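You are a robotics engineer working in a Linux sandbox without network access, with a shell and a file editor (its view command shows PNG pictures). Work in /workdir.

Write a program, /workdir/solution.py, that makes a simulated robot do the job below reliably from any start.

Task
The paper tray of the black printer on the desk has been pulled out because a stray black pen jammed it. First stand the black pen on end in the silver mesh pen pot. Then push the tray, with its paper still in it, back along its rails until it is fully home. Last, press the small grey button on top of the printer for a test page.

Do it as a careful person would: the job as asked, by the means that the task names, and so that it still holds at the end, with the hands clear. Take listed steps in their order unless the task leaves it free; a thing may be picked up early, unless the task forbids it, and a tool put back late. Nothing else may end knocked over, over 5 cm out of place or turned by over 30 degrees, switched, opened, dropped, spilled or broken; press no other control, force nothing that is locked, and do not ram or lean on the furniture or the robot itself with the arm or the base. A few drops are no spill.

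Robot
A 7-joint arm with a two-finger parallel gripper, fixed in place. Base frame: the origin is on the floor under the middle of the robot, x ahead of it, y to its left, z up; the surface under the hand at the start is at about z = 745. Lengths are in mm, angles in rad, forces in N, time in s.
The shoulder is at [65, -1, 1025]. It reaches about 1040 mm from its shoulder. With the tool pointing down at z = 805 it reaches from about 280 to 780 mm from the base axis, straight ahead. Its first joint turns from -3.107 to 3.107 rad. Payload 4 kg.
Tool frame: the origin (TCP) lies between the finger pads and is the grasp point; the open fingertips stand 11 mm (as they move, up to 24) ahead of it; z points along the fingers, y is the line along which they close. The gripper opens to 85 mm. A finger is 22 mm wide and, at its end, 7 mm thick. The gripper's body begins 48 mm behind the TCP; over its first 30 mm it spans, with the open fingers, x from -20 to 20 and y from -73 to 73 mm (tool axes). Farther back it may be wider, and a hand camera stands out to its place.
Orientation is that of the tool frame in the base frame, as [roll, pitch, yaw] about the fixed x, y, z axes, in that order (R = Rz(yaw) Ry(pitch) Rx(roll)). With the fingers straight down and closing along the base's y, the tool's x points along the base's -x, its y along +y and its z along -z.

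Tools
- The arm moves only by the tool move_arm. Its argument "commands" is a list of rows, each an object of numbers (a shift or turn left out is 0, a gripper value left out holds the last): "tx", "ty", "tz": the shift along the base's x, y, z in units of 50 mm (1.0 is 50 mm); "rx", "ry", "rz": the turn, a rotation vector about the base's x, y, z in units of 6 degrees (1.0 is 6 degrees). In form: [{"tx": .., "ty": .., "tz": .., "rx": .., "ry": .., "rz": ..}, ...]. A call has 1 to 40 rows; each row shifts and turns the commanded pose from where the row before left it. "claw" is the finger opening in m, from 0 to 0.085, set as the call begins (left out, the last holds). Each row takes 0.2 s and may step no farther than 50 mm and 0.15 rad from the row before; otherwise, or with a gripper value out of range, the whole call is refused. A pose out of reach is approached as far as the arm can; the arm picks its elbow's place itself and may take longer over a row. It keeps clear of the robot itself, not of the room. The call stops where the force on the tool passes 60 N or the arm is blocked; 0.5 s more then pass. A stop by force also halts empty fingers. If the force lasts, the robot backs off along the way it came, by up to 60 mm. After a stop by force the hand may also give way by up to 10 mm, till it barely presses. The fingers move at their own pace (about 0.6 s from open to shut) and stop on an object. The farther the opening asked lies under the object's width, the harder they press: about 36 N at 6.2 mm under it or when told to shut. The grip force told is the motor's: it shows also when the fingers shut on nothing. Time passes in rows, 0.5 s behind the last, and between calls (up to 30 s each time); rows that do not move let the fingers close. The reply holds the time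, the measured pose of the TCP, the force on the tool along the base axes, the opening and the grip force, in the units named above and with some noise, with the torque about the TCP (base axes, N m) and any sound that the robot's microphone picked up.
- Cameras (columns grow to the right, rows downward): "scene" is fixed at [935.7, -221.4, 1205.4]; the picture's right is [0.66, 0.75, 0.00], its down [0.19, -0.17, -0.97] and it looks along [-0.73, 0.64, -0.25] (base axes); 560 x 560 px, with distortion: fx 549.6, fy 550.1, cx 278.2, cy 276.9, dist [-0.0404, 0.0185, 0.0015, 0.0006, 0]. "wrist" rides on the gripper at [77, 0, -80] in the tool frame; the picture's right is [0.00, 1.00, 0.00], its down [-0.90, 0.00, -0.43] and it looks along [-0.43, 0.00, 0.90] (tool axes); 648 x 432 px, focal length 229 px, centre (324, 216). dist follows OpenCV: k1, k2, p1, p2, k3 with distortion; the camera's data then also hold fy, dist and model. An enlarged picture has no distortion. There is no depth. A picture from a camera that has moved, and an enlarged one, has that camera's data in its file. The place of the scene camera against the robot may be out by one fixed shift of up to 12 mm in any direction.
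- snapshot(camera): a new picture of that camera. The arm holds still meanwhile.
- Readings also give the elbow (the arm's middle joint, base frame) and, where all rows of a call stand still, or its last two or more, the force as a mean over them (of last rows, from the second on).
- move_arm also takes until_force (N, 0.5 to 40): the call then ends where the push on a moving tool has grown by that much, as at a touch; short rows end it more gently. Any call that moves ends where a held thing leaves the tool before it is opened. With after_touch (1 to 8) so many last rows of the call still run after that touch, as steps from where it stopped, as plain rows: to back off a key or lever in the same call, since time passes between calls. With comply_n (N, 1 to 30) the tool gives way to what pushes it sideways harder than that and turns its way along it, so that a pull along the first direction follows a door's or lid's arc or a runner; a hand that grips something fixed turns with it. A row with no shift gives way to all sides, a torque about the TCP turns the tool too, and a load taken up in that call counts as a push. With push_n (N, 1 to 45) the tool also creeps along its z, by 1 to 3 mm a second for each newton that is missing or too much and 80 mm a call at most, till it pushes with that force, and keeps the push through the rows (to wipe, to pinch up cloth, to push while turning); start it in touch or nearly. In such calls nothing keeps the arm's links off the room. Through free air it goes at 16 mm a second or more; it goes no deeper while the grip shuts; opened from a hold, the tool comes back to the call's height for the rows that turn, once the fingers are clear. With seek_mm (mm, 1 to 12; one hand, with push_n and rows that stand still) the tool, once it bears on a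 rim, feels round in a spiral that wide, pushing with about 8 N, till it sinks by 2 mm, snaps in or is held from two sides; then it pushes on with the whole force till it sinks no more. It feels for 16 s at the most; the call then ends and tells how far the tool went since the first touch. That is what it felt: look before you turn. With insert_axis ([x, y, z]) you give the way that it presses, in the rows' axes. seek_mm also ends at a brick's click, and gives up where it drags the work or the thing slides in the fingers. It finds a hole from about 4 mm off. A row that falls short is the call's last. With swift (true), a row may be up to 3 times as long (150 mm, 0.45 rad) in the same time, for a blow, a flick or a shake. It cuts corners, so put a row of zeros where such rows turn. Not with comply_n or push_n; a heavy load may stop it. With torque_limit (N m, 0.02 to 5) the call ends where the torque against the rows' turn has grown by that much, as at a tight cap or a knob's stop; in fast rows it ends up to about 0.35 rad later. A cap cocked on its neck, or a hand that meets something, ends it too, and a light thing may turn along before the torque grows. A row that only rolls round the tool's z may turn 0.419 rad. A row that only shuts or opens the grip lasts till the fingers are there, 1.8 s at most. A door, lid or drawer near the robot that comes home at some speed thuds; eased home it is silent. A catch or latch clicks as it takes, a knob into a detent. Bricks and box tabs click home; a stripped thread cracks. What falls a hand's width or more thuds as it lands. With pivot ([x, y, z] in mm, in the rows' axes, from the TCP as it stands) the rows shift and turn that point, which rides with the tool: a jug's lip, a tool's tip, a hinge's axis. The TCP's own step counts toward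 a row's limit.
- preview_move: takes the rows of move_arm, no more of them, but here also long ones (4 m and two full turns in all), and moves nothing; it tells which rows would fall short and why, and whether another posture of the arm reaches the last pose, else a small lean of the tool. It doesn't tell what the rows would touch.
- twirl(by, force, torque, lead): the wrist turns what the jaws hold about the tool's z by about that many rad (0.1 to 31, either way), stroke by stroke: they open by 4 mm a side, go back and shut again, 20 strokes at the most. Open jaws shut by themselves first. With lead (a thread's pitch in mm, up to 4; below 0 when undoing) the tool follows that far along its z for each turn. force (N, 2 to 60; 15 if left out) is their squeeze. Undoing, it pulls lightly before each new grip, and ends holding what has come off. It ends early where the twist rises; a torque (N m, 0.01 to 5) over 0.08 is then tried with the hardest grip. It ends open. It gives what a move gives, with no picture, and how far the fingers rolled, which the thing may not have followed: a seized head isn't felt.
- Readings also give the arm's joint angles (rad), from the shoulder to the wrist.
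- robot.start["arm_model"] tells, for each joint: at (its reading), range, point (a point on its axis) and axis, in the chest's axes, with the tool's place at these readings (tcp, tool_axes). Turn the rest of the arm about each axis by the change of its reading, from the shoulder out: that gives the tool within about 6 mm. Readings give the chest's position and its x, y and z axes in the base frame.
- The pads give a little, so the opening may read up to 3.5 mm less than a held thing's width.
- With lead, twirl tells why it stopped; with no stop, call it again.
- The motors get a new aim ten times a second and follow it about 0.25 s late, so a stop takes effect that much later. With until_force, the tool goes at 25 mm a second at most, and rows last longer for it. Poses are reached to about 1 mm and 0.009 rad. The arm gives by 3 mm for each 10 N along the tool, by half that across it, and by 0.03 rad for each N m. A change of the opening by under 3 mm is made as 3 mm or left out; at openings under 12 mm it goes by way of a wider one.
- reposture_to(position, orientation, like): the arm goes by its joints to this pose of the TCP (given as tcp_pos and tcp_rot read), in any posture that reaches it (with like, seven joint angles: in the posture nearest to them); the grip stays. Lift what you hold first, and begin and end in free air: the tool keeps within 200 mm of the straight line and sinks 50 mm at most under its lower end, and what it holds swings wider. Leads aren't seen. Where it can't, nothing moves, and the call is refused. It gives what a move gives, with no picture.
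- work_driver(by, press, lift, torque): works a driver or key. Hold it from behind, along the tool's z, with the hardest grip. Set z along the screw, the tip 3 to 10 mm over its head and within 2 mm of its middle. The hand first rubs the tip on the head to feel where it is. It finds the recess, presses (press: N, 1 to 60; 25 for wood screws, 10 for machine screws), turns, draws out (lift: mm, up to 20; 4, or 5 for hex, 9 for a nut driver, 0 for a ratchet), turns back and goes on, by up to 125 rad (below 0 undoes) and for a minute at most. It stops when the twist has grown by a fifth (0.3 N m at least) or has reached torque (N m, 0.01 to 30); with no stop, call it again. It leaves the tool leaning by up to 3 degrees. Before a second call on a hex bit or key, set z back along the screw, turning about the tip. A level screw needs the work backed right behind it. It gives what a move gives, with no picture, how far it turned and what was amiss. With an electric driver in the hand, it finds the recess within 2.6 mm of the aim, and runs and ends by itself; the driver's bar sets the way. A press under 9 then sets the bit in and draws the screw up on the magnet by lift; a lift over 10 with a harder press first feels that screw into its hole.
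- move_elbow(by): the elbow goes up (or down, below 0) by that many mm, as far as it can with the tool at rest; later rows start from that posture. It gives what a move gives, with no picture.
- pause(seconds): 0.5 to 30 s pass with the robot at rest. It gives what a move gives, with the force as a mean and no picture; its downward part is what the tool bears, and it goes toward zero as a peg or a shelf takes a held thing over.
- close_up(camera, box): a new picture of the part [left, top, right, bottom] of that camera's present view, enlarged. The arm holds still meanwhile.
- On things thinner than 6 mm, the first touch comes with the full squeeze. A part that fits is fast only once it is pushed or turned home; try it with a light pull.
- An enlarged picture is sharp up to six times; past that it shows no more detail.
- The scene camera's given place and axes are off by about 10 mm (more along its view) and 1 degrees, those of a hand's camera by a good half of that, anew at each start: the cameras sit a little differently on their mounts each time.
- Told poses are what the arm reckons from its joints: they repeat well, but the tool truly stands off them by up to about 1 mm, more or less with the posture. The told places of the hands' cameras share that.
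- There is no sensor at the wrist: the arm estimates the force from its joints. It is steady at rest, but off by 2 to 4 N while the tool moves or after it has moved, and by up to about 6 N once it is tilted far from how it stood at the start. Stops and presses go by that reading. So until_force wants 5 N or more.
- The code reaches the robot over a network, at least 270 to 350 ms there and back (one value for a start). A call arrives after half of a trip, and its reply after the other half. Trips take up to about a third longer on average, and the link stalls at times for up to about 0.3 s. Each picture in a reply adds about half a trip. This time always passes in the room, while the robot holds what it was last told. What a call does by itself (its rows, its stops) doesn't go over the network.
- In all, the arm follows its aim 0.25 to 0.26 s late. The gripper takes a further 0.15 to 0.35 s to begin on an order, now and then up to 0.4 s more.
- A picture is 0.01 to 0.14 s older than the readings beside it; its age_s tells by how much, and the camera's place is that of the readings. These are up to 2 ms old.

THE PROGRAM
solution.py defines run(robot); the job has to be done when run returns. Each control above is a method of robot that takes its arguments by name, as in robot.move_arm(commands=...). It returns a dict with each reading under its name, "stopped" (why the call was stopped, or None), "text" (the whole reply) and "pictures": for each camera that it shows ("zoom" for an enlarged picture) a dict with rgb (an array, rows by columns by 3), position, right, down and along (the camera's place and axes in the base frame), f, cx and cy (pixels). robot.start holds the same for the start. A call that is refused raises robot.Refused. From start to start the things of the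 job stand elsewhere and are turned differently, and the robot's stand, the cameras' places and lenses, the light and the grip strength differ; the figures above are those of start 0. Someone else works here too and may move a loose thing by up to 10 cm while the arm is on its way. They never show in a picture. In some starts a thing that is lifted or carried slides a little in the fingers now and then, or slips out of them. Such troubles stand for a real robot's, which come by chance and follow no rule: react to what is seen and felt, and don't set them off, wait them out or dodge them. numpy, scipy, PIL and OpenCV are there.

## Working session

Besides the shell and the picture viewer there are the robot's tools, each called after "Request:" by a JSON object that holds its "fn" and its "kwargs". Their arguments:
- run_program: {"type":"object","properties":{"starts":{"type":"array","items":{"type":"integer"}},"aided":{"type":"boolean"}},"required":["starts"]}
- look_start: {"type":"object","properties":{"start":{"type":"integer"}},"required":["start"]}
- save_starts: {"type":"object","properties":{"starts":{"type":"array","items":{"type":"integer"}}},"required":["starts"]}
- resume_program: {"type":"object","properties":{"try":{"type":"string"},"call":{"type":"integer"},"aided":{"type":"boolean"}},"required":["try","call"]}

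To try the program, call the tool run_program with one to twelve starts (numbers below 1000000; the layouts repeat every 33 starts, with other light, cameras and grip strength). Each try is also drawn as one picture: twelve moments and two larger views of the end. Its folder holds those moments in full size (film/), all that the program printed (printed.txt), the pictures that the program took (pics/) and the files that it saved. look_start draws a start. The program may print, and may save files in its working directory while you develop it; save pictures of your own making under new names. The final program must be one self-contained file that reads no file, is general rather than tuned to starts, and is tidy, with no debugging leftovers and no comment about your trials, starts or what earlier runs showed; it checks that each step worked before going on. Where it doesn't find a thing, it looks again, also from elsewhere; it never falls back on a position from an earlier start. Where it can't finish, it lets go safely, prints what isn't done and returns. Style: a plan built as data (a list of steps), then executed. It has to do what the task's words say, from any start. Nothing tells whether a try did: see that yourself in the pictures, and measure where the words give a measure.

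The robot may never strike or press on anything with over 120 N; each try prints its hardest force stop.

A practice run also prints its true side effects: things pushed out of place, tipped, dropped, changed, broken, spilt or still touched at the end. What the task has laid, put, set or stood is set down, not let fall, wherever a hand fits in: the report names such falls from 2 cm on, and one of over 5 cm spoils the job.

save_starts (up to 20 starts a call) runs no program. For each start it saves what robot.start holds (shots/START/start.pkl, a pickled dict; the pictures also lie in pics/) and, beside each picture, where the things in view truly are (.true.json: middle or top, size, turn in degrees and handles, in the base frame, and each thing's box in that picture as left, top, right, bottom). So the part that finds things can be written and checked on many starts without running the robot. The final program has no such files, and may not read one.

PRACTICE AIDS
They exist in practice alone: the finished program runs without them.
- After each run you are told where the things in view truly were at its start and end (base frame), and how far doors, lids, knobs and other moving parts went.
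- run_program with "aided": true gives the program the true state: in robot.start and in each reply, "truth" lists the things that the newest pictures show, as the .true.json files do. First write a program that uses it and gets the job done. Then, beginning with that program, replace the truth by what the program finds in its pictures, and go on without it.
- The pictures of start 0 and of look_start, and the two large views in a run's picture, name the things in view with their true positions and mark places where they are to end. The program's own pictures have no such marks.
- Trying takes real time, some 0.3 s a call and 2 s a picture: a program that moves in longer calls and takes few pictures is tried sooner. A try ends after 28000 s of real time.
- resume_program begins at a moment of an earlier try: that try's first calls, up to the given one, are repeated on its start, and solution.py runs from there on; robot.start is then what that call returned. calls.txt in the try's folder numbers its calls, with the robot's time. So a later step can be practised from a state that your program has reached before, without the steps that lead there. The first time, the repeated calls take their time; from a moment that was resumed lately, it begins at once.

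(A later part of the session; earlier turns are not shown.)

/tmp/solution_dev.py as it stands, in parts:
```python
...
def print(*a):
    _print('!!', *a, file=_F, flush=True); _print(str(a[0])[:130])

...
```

Request:
{"fn": "run_program", "kwargs": {"starts": [2003,2039,2075,2111,2147,2183,2219,2255,2291,2327,2363,2400], "aided": false}}

```text
start 2003: the program ran to its end; ended at 169 s after 77 calls; force stops 0; side effects: none; picture: runs/041_start2003/film.png
truly, at the start (base frame, mm): pen middle [318.0, 620.0, 787.0], turned -66.0 degrees; pen pot middle [350.0, 250.0, 794.0], turned 90.0 degrees; laser printer paper tray middle [390.0, 621.0, 774.0], slid to 220.0 (shut 0.0, open 246.0); laser printer print button middle [233.0, 775.0, 964.0], slid to -0.0 (shut 0.0, open 3.0)
truly, at the end (base frame, mm): pen middle [371.0, 234.0, 818.0], turned -40.0 degrees; pen pot middle [350.0, 250.0, 794.0], turned 90.0 degrees; laser printer paper tray middle [390.0, 841.0, 774.0], slid to 0.0 (shut 0.0, open 246.0); laser printer print button middle [233.0, 775.0, 964.0], slid to -0.0 (shut 0.0, open 3.0); tape dispenser middle [100.0, 660.0, 781.0], turned 170.0 degrees; invoice middle [-50.0, 470.0, 746.0], turned 170.0 degrees; computer power button middle [-82.0, 817.0, 1055.0], slid to -0.0 (shut 0.0, open 3.0)
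truly, parts that move: laser printer paper tray slides from 0 (shut) to 246 (open) mm: 220 at the start, -0 to 220 on the way, 0 at the end; laser printer print button slides from 0 (shut) to 3 (open) mm: -0 at the start, -0 to 3 on the way, -0 at the end; stapler arm turns from 0 (shut) to 9 (open) degrees: -0 at the start, -0 to -0 on the way, -0 at the end; computer power button slides from 0 (shut) to 3 (open) mm: -0 at the start, -0 to -0 on the way, -0 at the end
Could not pick up the pen: the fingers missed the pen.
The job is done.

start 2039: the program ran to its end; ended at 459 s after 329 calls; force stops 0; side effects: desk pen on the floor; picture: runs/041_start2039/film.png
truly, at the start (base frame, mm): pen middle [597.0, -411.0, 787.0], turned -100.0 degrees; pen pot middle [200.0, -350.0, 794.0], turned 0.0 degrees; laser printer paper tray middle [571.0, -390.0, 774.0], slid to 220.0 (shut 0.0, open 246.0); laser printer print button middle [725.0, -233.0, 964.0], slid to -0.0 (shut 0.0, open 3.0); computer power button middle [767.0, 82.0, 1055.0], slid to -0.0 (shut 0.0, open 3.0)
truly, at the end (base frame, mm): pen pot middle [200.0, -350.0, 794.0], turned 0.0 degrees; laser printer paper tray middle [550.0, -390.0, 774.0], slid to 241.6 (shut 0.0, open 246.0); laser printer print button middle [725.0, -233.0, 964.0], slid to -0.0 (shut 0.0, open 3.0); stack of paper middle [599.0, -390.0, 776.0], turned -90.0 degrees
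truly, parts that move: laser printer paper tray slides from 0 (shut) to 246 (open) mm: 220 at the start, 219.9 to 241.6 on the way, 241.6 at the end; laser printer print button slides from 0 (shut) to 3 (open) mm: -0 at the start, -0 to -0 on the way, -0 at the end; computer power button slides from 0 (shut) to 3 (open) mm: -0 at the start, -0 to -0 on the way, -0 at the end; stapler arm turns from 0 (shut) to 9 (open) degrees: -0 at the start, -0 to -0 on the way, -0 at the end
Could not pick up the pen: the pen had to be freed first.
Could not carry the pen to the pot: the arm stopped in row 33: the held thing left the tool.
Could not find the pen: the pen is not in sight.
Could not find the pen: the pen is not in sight.
Could not find the pen: the pen is not in sight.
Could not find the pen: the pen is not in sight.
Could not find the pen: the pen is not in sight.
Could not find the pen: the pen is not in sight.
Could not find the pen: the pen is not in sight.
Not done: find the pen, pick up the pen, carry the pen to the pot, stand the pen on the pot's floor, let go of the pen, push the tray home, find the button, press the button.

start 2075: the program ran to its end; ended at 166 s after 79 calls; force stops 0; side effects: none; picture: runs/041_start2075/film.png
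truly, at the start (base frame, mm): pen middle [431.0, 517.0, 787.0], turned 25.0 degrees; pen pot middle [350.0, 200.0, 794.0], turned 90.0 degrees; laser printer paper tray middle [390.0, 571.0, 774.0], slid to 220.0 (shut 0.0, open 246.0); laser printer print button middle [233.0, 725.0, 964.0], slid to -0.0 (shut 0.0, open 3.0)
truly, at the end (base frame, mm): pen middle [334.0, 219.0, 818.0], turned -49.0 degrees; pen pot middle [350.0, 200.0, 794.0], turned 90.0 degrees; laser printer paper tray middle [390.0, 791.0, 774.0], slid to 0.0 (shut 0.0, open 246.0); laser printer print button middle [233.0, 725.0, 964.0], slid to -0.0 (shut 0.0, open 3.0); tape dispenser middle [100.0, 610.0, 781.0], turned 170.0 degrees; computer power button middle [-82.0, 767.0, 1055.0], slid to -0.0 (shut 0.0, open 3.0); invoice middle [-50.0, 420.0, 746.0], turned 170.0 degrees
truly, parts that move: laser printer paper tray slides from 0 (shut) to 246 (open) mm: 220 at the start, -0 to 220 on the way, 0 at the end; laser printer print button slides from 0 (shut) to 3 (open) mm: -0 at the start, -0 to 3 on the way, -0 at the end; stapler arm turns from 0 (shut) to 9 (open) degrees: -0 at the start, -0 to -0 on the way, -0 at the end; computer power button slides from 0 (shut) to 3 (open) mm: -0 at the start, -0 to -0 on the way, -0 at the end
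The job is done.

start 2111: the program ran to its end; ended at 208 s after 94 calls; force stops 0; side effects: none; picture: runs/041_start2111/film.png
truly, at the start (base frame, mm): pen middle [404.0, 577.0, 787.0], turned 156.0 degrees; pen pot middle [350.0, 250.0, 794.0], turned 90.0 degrees; laser printer paper tray middle [390.0, 621.0, 774.0], slid to 220.0 (shut 0.0, open 246.0); laser printer print button middle [233.0, 775.0, 964.0], slid to -0.0 (shut 0.0, open 3.0)
truly, at the end (base frame, mm): pen middle [333.0, 269.0, 819.0], turned 134.0 degrees; pen pot middle [350.0, 250.0, 794.0], turned 90.0 degrees; laser printer paper tray middle [390.0, 841.0, 774.0], slid to 0.0 (shut 0.0, open 246.0); laser printer print button middle [233.0, 775.0, 964.0], slid to -0.0 (shut 0.0, open 3.0); tape dispenser middle [100.0, 660.0, 781.0], turned 170.0 degrees; invoice middle [-50.0, 470.0, 746.0], turned 170.0 degrees; computer power button middle [-82.0, 817.0, 1055.0], slid to -0.0 (shut 0.0, open 3.0)
truly, parts that move: laser printer paper tray slides from 0 (shut) to 246 (open) mm: 220 at the start, -0 to 220 on the way, 0 at the end; laser printer print button slides from 0 (shut) to 3 (open) mm: -0 at the start, -0 to 3 on the way, -0 at the end; stapler arm turns from 0 (shut) to 9 (open) degrees: -0 at the start, -0 to -0 on the way, -0 at the end; computer power button slides from 0 (shut) to 3 (open) mm: -0 at the start, -0 to -0 on the way, -0 at the end
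Could not pick up the pen: the fingers missed the pen.
Could not pick up the pen: the pen had to be freed first.
The job is done.

start 2147: the program ran to its end; ended at 134 s after 68 calls; force stops 0; side effects: none; picture: runs/041_start2147/film.png
truly, at the start (base frame, mm): pen middle [385.0, 541.0, 787.0], turned -58.0 degrees; pen pot middle [350.0, 200.0, 794.0], turned 90.0 degrees; laser printer paper tray middle [390.0, 571.0, 774.0], slid to 220.0 (shut 0.0, open 246.0); laser printer print button middle [233.0, 725.0, 964.0], slid to -0.0 (shut 0.0, open 3.0)
truly, at the end (base frame, mm): pen middle [365.0, 181.0, 819.0], turned -40.0 degrees; pen pot middle [350.0, 200.0, 794.0], turned 90.0 degrees; laser printer paper tray middle [390.0, 791.0, 774.0], slid to 0.0 (shut 0.0, open 246.0); laser printer print button middle [233.0, 725.0, 964.0], slid to -0.0 (shut 0.0, open 3.0); tape dispenser middle [100.0, 610.0, 781.0], turned 170.0 degrees; computer power button middle [-82.0, 767.0, 1055.0], slid to -0.0 (shut 0.0, open 3.0); invoice middle [-50.0, 420.0, 746.0], turned 170.0 degrees
truly, parts that move: laser printer paper tray slides from 0 (shut) to 246 (open) mm: 220 at the start, -0 to 220 on the way, 0 at the end; laser printer print button slides from 0 (shut) to 3 (open) mm: -0 at the start, -0 to 3 on the way, -0 at the end; stapler arm turns from 0 (shut) to 9 (open) degrees: -0 at the start, -0 to -0 on the way, -0 at the end; computer power button slides from 0 (shut) to 3 (open) mm: -0 at the start, -0 to -0 on the way, -0 at the end
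Could not stand the pen on the pot's floor: the pen did not reach the pot's floor.
Could not carry the pen to the pot: the pen is not held as it was grasped.
The job is done.

start 2183: the program ran to its end; ended at 161 s after 74 calls; force stops 0; side effects: none; picture: runs/041_start2183/film.png
truly, at the start (base frame, mm): pen middle [580.0, -360.0, 787.0], turned -3.0 degrees; pen pot middle [200.0, -350.0, 794.0], turned 0.0 degrees; laser printer paper tray middle [571.0, -390.0, 774.0], slid to 220.0 (shut 0.0, open 246.0); laser printer print button middle [725.0, -233.0, 964.0], slid to -0.0 (shut 0.0, open 3.0); stack of paper middle [621.0, -390.0, 776.0], turned -90.0 degrees
truly, at the end (base frame, mm): pen middle [178.0, -364.0, 818.0], turned 36.0 degrees; pen pot middle [200.0, -350.0, 794.0], turned 0.0 degrees; laser printer paper tray middle [791.0, -390.0, 774.0], slid to 0.0 (shut 0.0, open 246.0); laser printer print button middle [725.0, -233.0, 964.0], slid to -0.0 (shut 0.0, open 3.0); computer power button middle [767.0, 82.0, 1055.0], slid to -0.0 (shut 0.0, open 3.0); tape dispenser middle [610.0, -100.0, 781.0], turned 80.0 degrees; stapler arm middle [750.0, -79.0, 786.0], turned to -0.0 degrees (shut 0.0, open 9.0); invoice middle [420.0, 50.0, 746.0], turned 80.0 degrees
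truly, parts that move: laser printer paper tray slides from 0 (shut) to 246 (open) mm: 220 at the start, -0 to 220 on the way, 0 at the end; laser printer print button slides from 0 (shut) to 3 (open) mm: -0 at the start, -0 to 3 on the way, -0 at the end; stapler arm turns from 0 (shut) to 9 (open) degrees: -0 at the start, -0 to -0 on the way, -0 at the end; computer power button slides from 0 (shut) to 3 (open) mm: -0 at the start, -0 to -0 on the way, -0 at the end
The job is done.

start 2219: the program ran to its end; ended at 245 s after 126 calls; force stops 0; side effects: none; picture: runs/041_start2219/film.png
truly, at the start (base frame, mm): pen middle [611.0, -369.0, 787.0], turned -8.0 degrees; pen pot middle [200.0, -350.0, 794.0], turned 0.0 degrees; laser printer paper tray middle [571.0, -390.0, 774.0], slid to 220.0 (shut 0.0, open 246.0); laser printer print button middle [725.0, -233.0, 964.0], slid to -0.0 (shut 0.0, open 3.0)
truly, at the end (base frame, mm): pen middle [176.0, -351.0, 818.0], turned -15.0 degrees; pen pot middle [200.0, -350.0, 794.0], turned 0.0 degrees; laser printer paper tray middle [791.0, -390.0, 774.0], slid to 0.0 (shut 0.0, open 246.0); laser printer print button middle [725.0, -233.0, 964.0], slid to -0.0 (shut 0.0, open 3.0); computer power button middle [767.0, 82.0, 1055.0], slid to -0.0 (shut 0.0, open 3.0); tape dispenser middle [610.0, -100.0, 781.0], turned 80.0 degrees; stapler arm middle [750.0, -79.0, 786.0], turned to -0.0 degrees (shut 0.0, open 9.0); invoice middle [420.0, 50.0, 746.0], turned 80.0 degrees
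truly, parts that move: laser printer paper tray slides from 0 (shut) to 246 (open) mm: 220 at the start, -0 to 220 on the way, 0 at the end; laser printer print button slides from 0 (shut) to 3 (open) mm: -0 at the start, -0 to 2.9 on the way, -0 at the end; stapler arm turns from 0 (shut) to 9 (open) degrees: -0 at the start, -0 to -0 on the way, -0 at the end; computer power button slides from 0 (shut) to 3 (open) mm: -0 at the start, -0 to -0 on the way, -0 at the end
Could not pick up the pen: the fingers missed the pen.
Could not pick up the pen: the arm stopped in row 7: the held thing left the tool.
Could not pick up the pen: the arm stopped in row 6: the held thing left the tool.
The job is done.

start 2255: the program ran to its end; ended at 182 s after 84 calls; force stops 0; side effects: none; picture: runs/041_start2255/film.png
truly, at the start (base frame, mm): pen middle [476.0, 545.0, 787.0], turned -79.0 degrees; pen pot middle [350.0, 200.0, 794.0], turned 90.0 degrees; laser printer paper tray middle [390.0, 571.0, 774.0], slid to 220.0 (shut 0.0, open 246.0); laser printer print button middle [233.0, 725.0, 964.0], slid to -0.0 (shut 0.0, open 3.0); invoice middle [-50.0, 420.0, 746.0], turned 170.0 degrees; mobile phone middle [-95.0, 342.0, 751.0], turned 90.0 degrees; computer power button middle [-82.0, 767.0, 1055.0], slid to -0.0 (shut 0.0, open 3.0); tape dispenser middle [100.0, 610.0, 781.0], turned 170.0 degrees
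truly, at the end (base frame, mm): pen middle [358.0, 177.0, 818.0], turned -68.0 degrees; pen pot middle [350.0, 200.0, 794.0], turned 90.0 degrees; laser printer paper tray middle [390.0, 791.0, 774.0], slid to 0.0 (shut 0.0, open 246.0); laser printer print button middle [233.0, 725.0, 964.0], slid to -0.0 (shut 0.0, open 3.0); tape dispenser middle [100.0, 610.0, 781.0], turned 170.0 degrees; computer power button middle [-82.0, 767.0, 1055.0], slid to -0.0 (shut 0.0, open 3.0); invoice middle [-50.0, 420.0, 746.0], turned 170.0 degrees
truly, parts that move: laser printer paper tray slides from 0 (shut) to 246 (open) mm: 220 at the start, -0 to 220 on the way, 0 at the end; laser printer print button slides from 0 (shut) to 3 (open) mm: -0 at the start, -0 to 3 on the way, -0 at the end; computer power button slides from 0 (shut) to 3 (open) mm: -0 at the start, -0 to -0 on the way, -0 at the end; stapler arm turns from 0 (shut) to 9 (open) degrees: -0 at the start, -0 to -0 on the way, -0 at the end
Could not pick up the pen: the pen had to be freed first.
The job is done.

start 2291: the program ran to its end; ended at 168 s after 79 calls; force stops 0; side effects: none; picture: runs/041_start2291/film.png
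truly, at the start (base frame, mm): pen middle [359.0, 611.0, 787.0], turned 145.0 degrees; pen pot middle [350.0, 200.0, 794.0], turned 90.0 degrees; laser printer paper tray middle [390.0, 571.0, 774.0], slid to 220.0 (shut 0.0, open 246.0); laser printer print button middle [233.0, 725.0, 964.0], slid to -0.0 (shut 0.0, open 3.0); computer power button middle [-82.0, 767.0, 1055.0], slid to -0.0 (shut 0.0, open 3.0); invoice middle [-50.0, 420.0, 746.0], turned 170.0 degrees; mobile phone middle [-95.0, 342.0, 751.0], turned 90.0 degrees
truly, at the end (base frame, mm): pen middle [337.0, 223.0, 818.0], turned 115.0 degrees; pen pot middle [350.0, 200.0, 794.0], turned 90.0 degrees; laser printer paper tray middle [390.0, 791.0, 774.0], slid to 0.0 (shut 0.0, open 246.0); laser printer print button middle [233.0, 725.0, 964.0], slid to -0.0 (shut 0.0, open 3.0); tape dispenser middle [100.0, 610.0, 781.0], turned 170.0 degrees; computer power button middle [-82.0, 767.0, 1055.0], slid to -0.0 (shut 0.0, open 3.0); invoice middle [-50.0, 420.0, 746.0], turned 170.0 degrees
truly, parts that move: laser printer paper tray slides from 0 (shut) to 246 (open) mm: 220 at the start, -0 to 220 on the way, 0 at the end; laser printer print button slides from 0 (shut) to 3 (open) mm: -0 at the start, -0 to 3 on the way, -0 at the end; computer power button slides from 0 (shut) to 3 (open) mm: -0 at the start, -0 to -0 on the way, -0 at the end; stapler arm turns from 0 (shut) to 9 (open) degrees: -0 at the start, -0 to -0 on the way, -0 at the end
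The job is done.

start 2327: the program ran to its end; ended at 142 s after 66 calls; force stops 0; side effects: none; picture: runs/041_start2327/film.png
truly, at the start (base frame, mm): pen middle [480.0, 587.0, 787.0], turned -160.0 degrees; pen pot middle [400.0, 200.0, 794.0], turned 90.0 degrees; laser printer paper tray middle [440.0, 571.0, 774.0], slid to 220.0 (shut 0.0, open 246.0); laser printer print button middle [283.0, 725.0, 964.0], slid to -0.0 (shut 0.0, open 3.0)
truly, at the end (base frame, mm): pen middle [393.0, 225.0, 819.0], turned 108.0 degrees; pen pot middle [400.0, 200.0, 794.0], turned 90.0 degrees; laser printer paper tray middle [440.0, 791.0, 774.0], slid to 0.0 (shut 0.0, open 246.0); laser printer print button middle [283.0, 725.0, 964.0], slid to -0.0 (shut 0.0, open 3.0); tape dispenser middle [150.0, 610.0, 781.0], turned 170.0 degrees; computer power button middle [-32.0, 767.0, 1055.0], slid to -0.0 (shut 0.0, open 3.0); invoice middle [0.0, 420.0, 746.0], turned 170.0 degrees
truly, parts that move: laser printer paper tray slides from 0 (shut) to 246 (open) mm: 220 at the start, -0 to 220 on the way, 0 at the end; laser printer print button slides from 0 (shut) to 3 (open) mm: -0 at the start, -0 to 3 on the way, -0 at the end; stapler arm turns from 0 (shut) to 9 (open) degrees: -0 at the start, -0 to -0 on the way, -0 at the end; computer power button slides from 0 (shut) to 3 (open) mm: -0 at the start, -0 to -0 on the way, -0 at the end
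The job is done.

start 2363: the program ran to its end; ended at 158 s after 76 calls; force stops 0; side effects: none; picture: runs/041_start2363/film.png
truly, at the start (base frame, mm): pen middle [550.0, -468.0, 787.0], turned 101.0 degrees; pen pot middle [200.0, -400.0, 794.0], turned 0.0 degrees; laser printer paper tray middle [571.0, -440.0, 774.0], slid to 220.0 (shut 0.0, open 246.0); laser printer print button middle [725.0, -283.0, 964.0], slid to -0.0 (shut 0.0, open 3.0)
truly, at the end (base frame, mm): pen middle [226.0, -399.0, 819.0], turned 11.0 degrees; pen pot middle [200.0, -400.0, 794.0], turned 0.0 degrees; laser printer paper tray middle [791.0, -440.0, 774.0], slid to 0.0 (shut 0.0, open 246.0); laser printer print button middle [725.0, -283.0, 964.0], slid to -0.0 (shut 0.0, open 3.0); computer power button middle [767.0, 32.0, 1055.0], slid to -0.0 (shut 0.0, open 3.0); tape dispenser middle [610.0, -150.0, 781.0], turned 80.0 degrees; invoice middle [420.0, 0.0, 746.0], turned 80.0 degrees; stapler arm middle [750.0, -129.0, 786.0], turned to -0.0 degrees (shut 0.0, open 9.0)
truly, parts that move: laser printer paper tray slides from 0 (shut) to 246 (open) mm: 220 at the start, -0 to 220 on the way, 0 at the end; laser printer print button slides from 0 (shut) to 3 (open) mm: -0 at the start, -0 to 3 on the way, -0 at the end; stapler arm turns from 0 (shut) to 9 (open) degrees: -0 at the start, -0 to -0 on the way, -0 at the end; computer power button slides from 0 (shut) to 3 (open) mm: -0 at the start, -0 to -0 on the way, -0 at the end
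Could not pick up the pen: the arm stopped in row 6: the held thing left the tool.
The job is done.

start 2400: the program ran to its end; ended at 455 s after 223 calls; force stops 0; side effects: none; picture: runs/041_start2400/film.png
truly, at the start (base frame, mm): pen middle [382.0, 687.0, 787.0], turned 15.0 degrees; pen pot middle [350.0, 250.0, 794.0], turned 90.0 degrees; laser printer paper tray middle [390.0, 621.0, 774.0], slid to 220.0 (shut 0.0, open 246.0); laser printer print button middle [233.0, 775.0, 964.0], slid to -0.0 (shut 0.0, open 3.0)
truly, at the end (base frame, mm): pen middle [365.0, 228.0, 819.0], turned -66.0 degrees; pen pot middle [350.0, 250.0, 794.0], turned 90.0 degrees; laser printer paper tray middle [390.0, 841.0, 774.0], slid to 0.0 (shut 0.0, open 246.0); laser printer print button middle [233.0, 775.0, 964.0], slid to -0.0 (shut 0.0, open 3.0); tape dispenser middle [100.0, 660.0, 781.0], turned 170.0 degrees; invoice middle [-50.0, 470.0, 746.0], turned 170.0 degrees; computer power button middle [-82.0, 817.0, 1055.0], slid to -0.0 (shut 0.0, open 3.0)
truly, parts that move: laser printer paper tray slides from 0 (shut) to 246 (open) mm: 220 at the start, -0 to 220.3 on the way, 0 at the end; laser printer print button slides from 0 (shut) to 3 (open) mm: -0 at the start, -0 to 3 on the way, -0 at the end; stapler arm turns from 0 (shut) to 9 (open) degrees: -0 at the start, -0 to -0 on the way, -0 at the end; computer power button slides from 0 (shut) to 3 (open) mm: -0 at the start, -0 to -0 on the way, -0 at the end
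Could not pick up the pen: the pen had to be freed first.
Could not pick up the pen: the arm stopped in row 5: the held thing left the tool.
Could not carry the pen to the pot: the arm stopped in row 29: the held thing left the tool.
Could not carry the pen to the pot: the arm stopped in row 32: the held thing left the tool.
Could not pick up the pen: the arm stopped in row 4: the held thing left the tool.
Could not carry the pen to the pot: the arm stopped in row 18: the held thing left the tool.
Could not carry the pen to the pot: the arm stopped in row 4: the held thing left the tool.
The job is done.
```

View /workdir/runs/041_start2039/film.png

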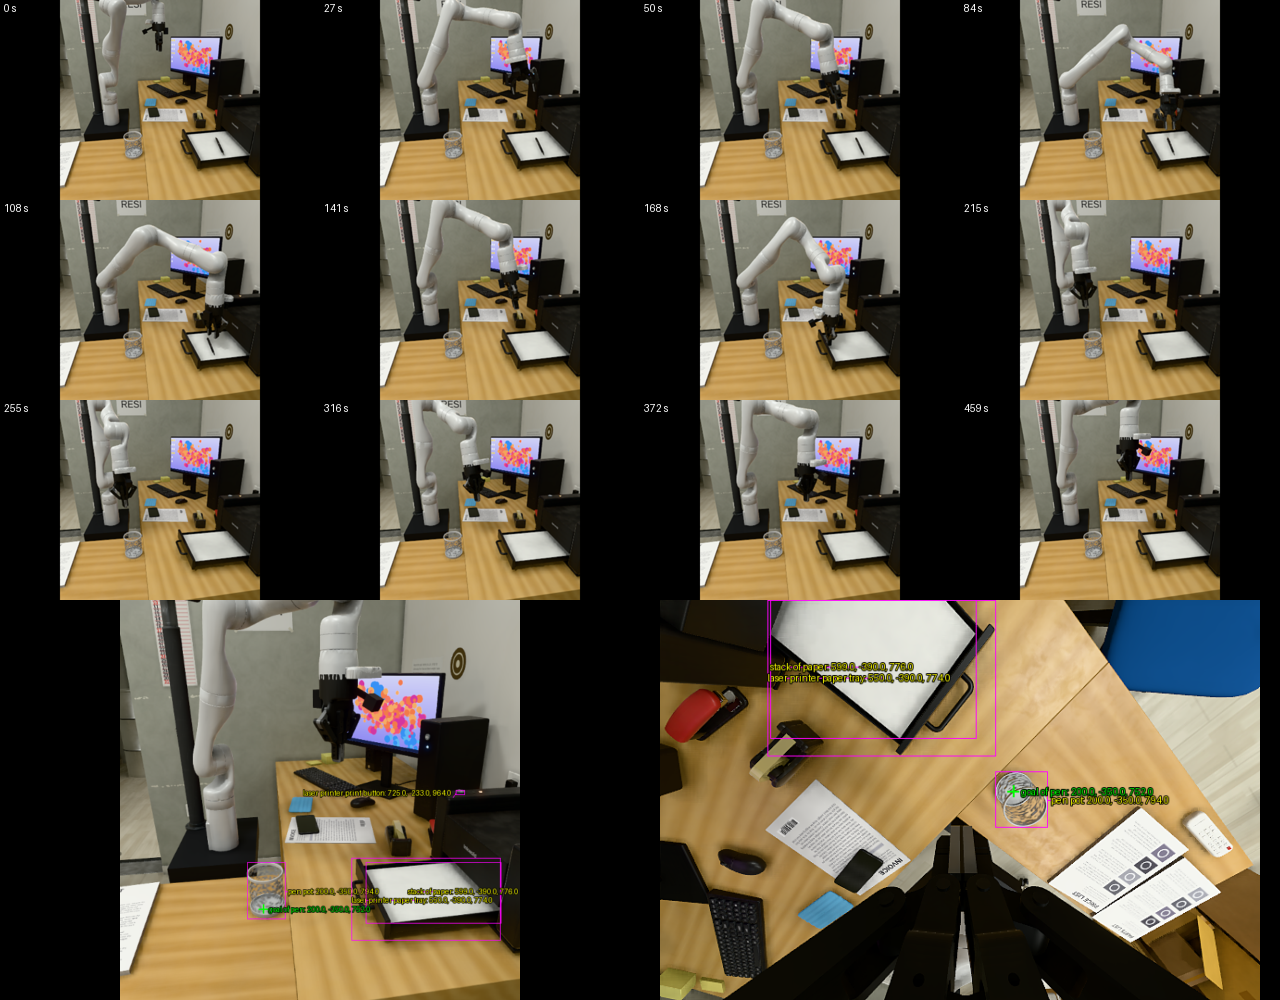

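```bash
cd /workdir && ls runs/041_start2039 runs/041_start2039/pics | head -60; sed -n 1,75p runs/041_start2039/calls.txt | cut -c1-220
```

```text
runs/041_start2039:
calls.txt
film
film.png
pics
printed.txt
solution.py

runs/041_start2039/pics:
000_scene.json
000_scene.png
000_wrist.json
000_wrist.png
006_wrist.json
006_wrist.png
009_wrist.json
009_wrist.png
013_wrist.json
013_wrist.png
017_wrist.json
017_wrist.png
021_wrist.json
021_wrist.png
024_wrist.json
024_wrist.png
028_wrist.json
028_wrist.png
031_wrist.json
031_wrist.png
044_wrist.json
044_wrist.png
048_wrist.json
048_wrist.png
052_wrist.json
052_wrist.png
066_wrist.json
066_wrist.png
080_wrist.json
080_wrist.png
084_wrist.json
084_wrist.png
087_wrist.json
087_wrist.png
091_wrist.json
091_wrist.png
103_wrist.json
103_wrist.png
108_wrist.json
108_wrist.png
111_wrist.json
111_wrist.png
114_wrist.json
114_wrist.png
118_wrist.json
118_wrist.png
121_wrist.json
121_wrist.png
124_wrist.json
124_wrist.png
128_wrist.json
1 7.9 s reposture_to
2 8.2 s preview_move
3 13.5 s move_arm
4 13.8 s snapshot
5 14.4 s preview_move
6 16.0 s move_arm
7 16.3 s snapshot
8 16.9 s preview_move
9 21.6 s move_arm
10 21.9 s snapshot
11 22.4 s preview_move
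12 26.9 s move_arm
13 27.2 s snapshot
14 27.8 s preview_move
15 33.9 s move_arm
16 34.2 s snapshot
17 34.8 s preview_move
18 37.2 s move_arm
19 37.6 s snapshot
20 38.2 s preview_move
21 40.2 s move_arm
22 40.5 s snapshot
23 41.1 s preview_move
24 44.4 s move_arm
25 44.7 s snapshot
26 49.6 s preview_move
27 52.9 s move_arm
28 54.3 s move_arm
29 60.9 s move_arm
30 62.0 s move_arm
31 67.0 s move_arm
32 69.2 s move_arm
33 69.6 s preview_move
34 72.0 s move_arm
35 72.3 s snapshot
36 73.0 s preview_move
37 74.8 s move_arm
38 75.1 s snapshot
39 75.9 s preview_move
40 84.1 s move_arm
41 84.4 s snapshot
42 86.4 s move_arm
43 91.0 s move_arm
44 92.1 s move_arm
45 94.3 s move_arm
46 96.4 s move_arm
47 98.6 s move_arm
48 99.1 s preview_move
49 107.9 s move_arm
50 111.5 s move_arm
51 112.8 s move_arm
52 113.1 s snapshot
53 115.0 s move_arm
54 120.0 s move_arm
55 121.0 s move_arm
56 123.3 s move_arm
57 125.5 s move_arm
58 126.1 s preview_move
59 133.4 s move_arm
60 135.4 s move_arm
61 135.8 s preview_move
62 139.6 s move_arm
63 139.9 s snapshot
64 140.6 s preview_move
65 143.8 s move_arm
66 144.2 s snapshot
67 144.8 s preview_move
68 146.4 s move_arm
69 146.8 s snapshot
70 147.6 s preview_move
71 149.8 s move_arm
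72 150.1 s snapshot
73 150.9 s preview_move
74 159.2 s move_arm
75 160.2 s move_arm
```

```bash
cd /workdir && cat > solution.py <<'EOF'
def run(robot):
    s = robot.start
    print({k: s[k] for k in s if k not in ("pictures", "arm_model", "truth")})
    r = robot.snapshot(camera="scene")
    print([t for t in r.get("truth", []) if "pen" in str(t)[:80]])
    r = robot.snapshot(camera="wrist")
    print([t for t in r.get("truth", []) if "pen" in str(t)[:80]])
EOF
cat holds.py | head -40; cat lg.sh; ls runs | wc -l; grep -l "held thing left" runs/*/printed.txt | wc -l
```

```text
import glob,re,collections,sys
rows=[]
for f in sorted(glob.glob('runs/0[1-9]*/log.txt')):
    if f[5:8]<(sys.argv[1] if len(sys.argv)>1 else '013'): continue
    L=open(f).read().splitlines(); gr=None
    for i,l in enumerate(L):
        m=re.match(r'# grasp open (\d+) along \[ *(\S+) +\S+ +(\S+) *\] length (\S+)',l)
        if m: gr=m.group(3)[:4],m.group(4)[:-2]
        if "{'claw': 0}" in l and 'n=0' in l:
            w=float(re.search(r' w=([\d.]+)',l).group(1)); g=float(re.search(r' g=([\d.]+)',l).group(1))
            if w<5: continue
            out='?'
            for x in L[i+1:]:
                if '== let go' in x: out='ok'; break
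                if 'left the tool' in x: out='lost'; break
                if x.startswith('!!'): out='shift' if ('shifted' in x or 'as it was' in x) else 'other'; break
            rows.append((w,g,gr,out,f[5:-8].replace('_start',':')))
for name,sel in (('barrel<9.8',lambda w:w<9.8),('9.8-10.5',lambda w:9.8<=w<10.5),('clip',lambda w:w>=10.5)):
    print(name,collections.Counter(r[3] for r in rows if sel(r[0])))
    print('   bad:',*[f'{r[0]}/{r[1]:.0f}N/{r[2][0]}/{r[2][1]}/{r[3]}/{r[4]}' for r in rows if sel(r[0]) and r[3] in('lost','shift')])
    print('   ok g:',*sorted(round(r[1]) for r in rows if sel(r[0]) and r[3]=='ok'))
# short log: lg.sh run [from] [to]
sed -E 's/ q=\[[^]]*\]//; s/np\.float64//g; s/array//g; s/([0-9]\.[0-9]{2})[0-9]+/\1/g; s/; the commanded.*//; s/the force on the tool changed by as much as was asked/force/; s/ ez=[0-9]+//' $1/log.txt | grep -v "^# travel 865.0 0 " | awk -v a="${2:-== find the pen $}" -v b="${3:-== push}" '$0~a{p=1} $0~b{p=0} p' | cut -c1-170
147
24
```

Request:
{"fn": "resume_program", "kwargs": {"try": "041_start2039", "call": 59, "aided": true}}

```text
start 2039: the program ran to its end; ended at 135 s after 2 calls; force stops 0; side effects: desk pen on the floor; picture: runs/042_start2039/film.png
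truly, at the start (base frame, mm): pen middle [597.0, -411.0, 787.0], turned -100.0 degrees; pen pot middle [200.0, -350.0, 794.0], turned 0.0 degrees; laser printer paper tray middle [571.0, -390.0, 774.0], slid to 220.0 (shut 0.0, open 246.0); laser printer print button middle [725.0, -233.0, 964.0], slid to -0.0 (shut 0.0, open 3.0); computer power button middle [767.0, 82.0, 1055.0], slid to -0.0 (shut 0.0, open 3.0)
truly, at the end (base frame, mm): pen pot middle [200.0, -350.0, 794.0], turned 0.0 degrees; laser printer paper tray middle [571.0, -390.0, 774.0], slid to 219.9 (shut 0.0, open 246.0); laser printer print button middle [725.0, -233.0, 964.0], slid to -0.0 (shut 0.0, open 3.0); price list middle [-175.0, -375.0, 750.0], turned 5.0 degrees
truly, parts that move: laser printer paper tray slides from 0 (shut) to 246 (open) mm: 220 at the start, 219.9 to 220 on the way, 219.9 at the end; laser printer print button slides from 0 (shut) to 3 (open) mm: -0 at the start, -0 to -0 on the way, -0 at the end; computer power button slides from 0 (shut) to 3 (open) mm: -0 at the start, -0 to -0 on the way, -0 at the end; stapler arm turns from 0 (shut) to 9 (open) degrees: -0 at the start, -0 to -0 on the way, -0 at the end
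{'stopped': 'stopped in row 33: the held thing left the tool; the commanded pose is now the measured one', 'text': "time: 133.4\ntcp_pos: [190.5, -316.9, 985.1]\ntcp_rot: [-3.037, 1.092, 0.284]\nft_force: [0.7, 3.0, 3.0]\nwrist_torque: [-0.05, 0.03, 0.45]\nwidth: 0.0\nfinger_force: 28.8\njoint angles: [-0.518, 0.681, 0.12, 1.688, 0.63, 1.655, 0.616]\nelbow: [288.2, -136.0, 1351.2]\njoints allow a turn about the tool's z of: [5.585, -2.793]\nchest position: [0.1, -0.1, 1024.7]\nchest axes: [[1.0, 0.0, 0.0], [0.0, 1.0, -0.0001], [0.0, 0.0001, 1.0]]\nheard: thud\nstopped in row 33: the held thing left the tool; the commanded pose is now the measured one", 'time': 133.4, 'tcp_pos': [190.5, -316.9, 985.1], 'tcp_rot': [-3.037, 1.092, 0.284], 'ft_force': [0.7, 3.0, 3.0], 'wrist_torque': [-0.05, 0.03, 0.45], 'width': 0.0, 'finger_force': 28.8, 'joint angles': [-0.518, 0.681, 0.12, 1.688, 0.63, 1.655, 0.616], 'elbow': [288.2, -136.0, 1351.2], "joints allow a turn about the tool's z of": [5.585, -2.793], 'chest position': [0.1, -0.1, 1024.7], 'chest axes': [[1.0, 0.0, 0.0], [0.0, 1.0, -0.0001], [0.0, 0.0001, 1.0]], 'heard': 'thud', 'stopped in row 33': 'the held thing left the tool; the commanded pose is now the measured one'}
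[{'name': 'pen', 'centre': [203.0, -35.0, 31.0], 'size': [142.0, 12.0, 10.0], 'yaw': 91.0, 'tilt': 73, 'foot_top_z': [-6.0, 68.0]}, {'name': 'pen pot', 'centre': [200.0, -350.0, 794.0], 'size': [80.0, 80.0, 98.0], 'yaw': 0.0, 'tilt': 0, 'foot_top_z': [745.0, 843.0]}]
[{'name': 'pen pot', 'centre': [200.0, -350.0, 794.0], 'size': [80.0, 80.0, 98.0], 'yaw': 0.0, 'tilt': 0, 'foot_top_z': [745.0, 843.0]}]
```

```bash
cd /workdir && cp final_v3.py solution.py && cmp solution.py runs/041_start2003/solution.py && echo same
for n in $(ls runs | cut -c1-3 | sort -u); do t=$(ls -d runs/${n}_* | wc -l); s=$(grep -l "held thing left" runs/${n}_*/printed.txt 2>/dev/null | wc -l); k=$(cat runs/${n}_*/printed.txt 2>/dev/null | grep -c "held thing left"); m=$(cat runs/${n}_*/printed.txt 2>/dev/null | grep -c "missed the pen"); [ $t -gt 3 ] && echo "$n tries $t with-slip $s slips $k missed $m"; done
grep -H "held thing left" runs/0[2-4]*/printed.txt | sed 's/runs\///; s/\/printed.txt:Could not//; s/: the arm stopped in//; s/: the held.*//' | awk '{printf "%s | ", $0} END {print ""}' | sed 's/carry the pen to the pot/carry/g; s/pick up the pen/pick/g; s/_start/:/g'
python - <<'EOF'
from PIL import Image, ImageDraw
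import glob
fs=sorted(glob.glob('runs/041_*/film.png'))
sheet=Image.new('RGB',(4*400,3*400))
for i,f in enumerate(fs):
    im=Image.open(f).convert('RGB').crop((120,600,520,1000))
    ImageDraw.Draw(im).text((5,5),f.split('start')[1][:4],fill=(255,0,0))
    sheet.paste(im,((i%4)*400,(i//4)*400))
sheet.save('ends_041.png')
EOF
```

```text
same
005 tries 8 with-slip 0 slips 0 missed 0
008 tries 4 with-slip 1 slips 3 missed 0
012 tries 10 with-slip 4 slips 5 missed 3
013 tries 4 with-slip 0 slips 0 missed 1
015 tries 8 with-slip 1 slips 1 missed 1
018 tries 4 with-slip 1 slips 1 missed 2
025 tries 8 with-slip 0 slips 0 missed 2
026 tries 12 with-slip 2 slips 7 missed 1
029 tries 12 with-slip 1 slips 1 missed 3
033 tries 4 with-slip 0 slips 0 missed 0
036 tries 12 with-slip 3 slips 3 missed 5
039 tries 12 with-slip 2 slips 7 missed 2
040 tries 10 with-slip 1 slips 1 missed 0
041 tries 12 with-slip 4 slips 10 missed 3
021:24 carry row 30 | 022:30 pick row 7 | 022:30 pick row 7 | 022:30 carry row 4 | 026:141 carry row 24 | 026:141 carry row 13 | 026:233 carry row 17 | 026:233 carry row 32 | 026:233 pick row 5 | 026:233 pick row 6 | 026:233 carry row 8 | 028:7 pick row 6 | 029:718 carry row 9 | 036:1027 pick row 3 | 036:1104 pick row 7 | 036:34 carry row 5 | 039:1035 carry row 12 | 039:1200 pick row 6 | 039:1200 find the pen row 19 | 039:1200 carry row 8 | 039:1200 carry row 13 | 039:1200 find the pen row 14 | 039:1200 find the pen row 14 | 040:1035 carry row 10 | 041:2039 carry row 33 | 041:2219 pick row 7 | 041:2219 pick row 6 | 041:2363 pick row 6 | 041:2400 pick row 5 | 041:2400 carry row 29 | 041:2400 carry row 32 | 041:2400 pick row 4 | 041:2400 carry row 18 | 041:2400 carry row 4 | 042:2039/printed.txt:{'stopped': 'stopped in row 33 | 
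```

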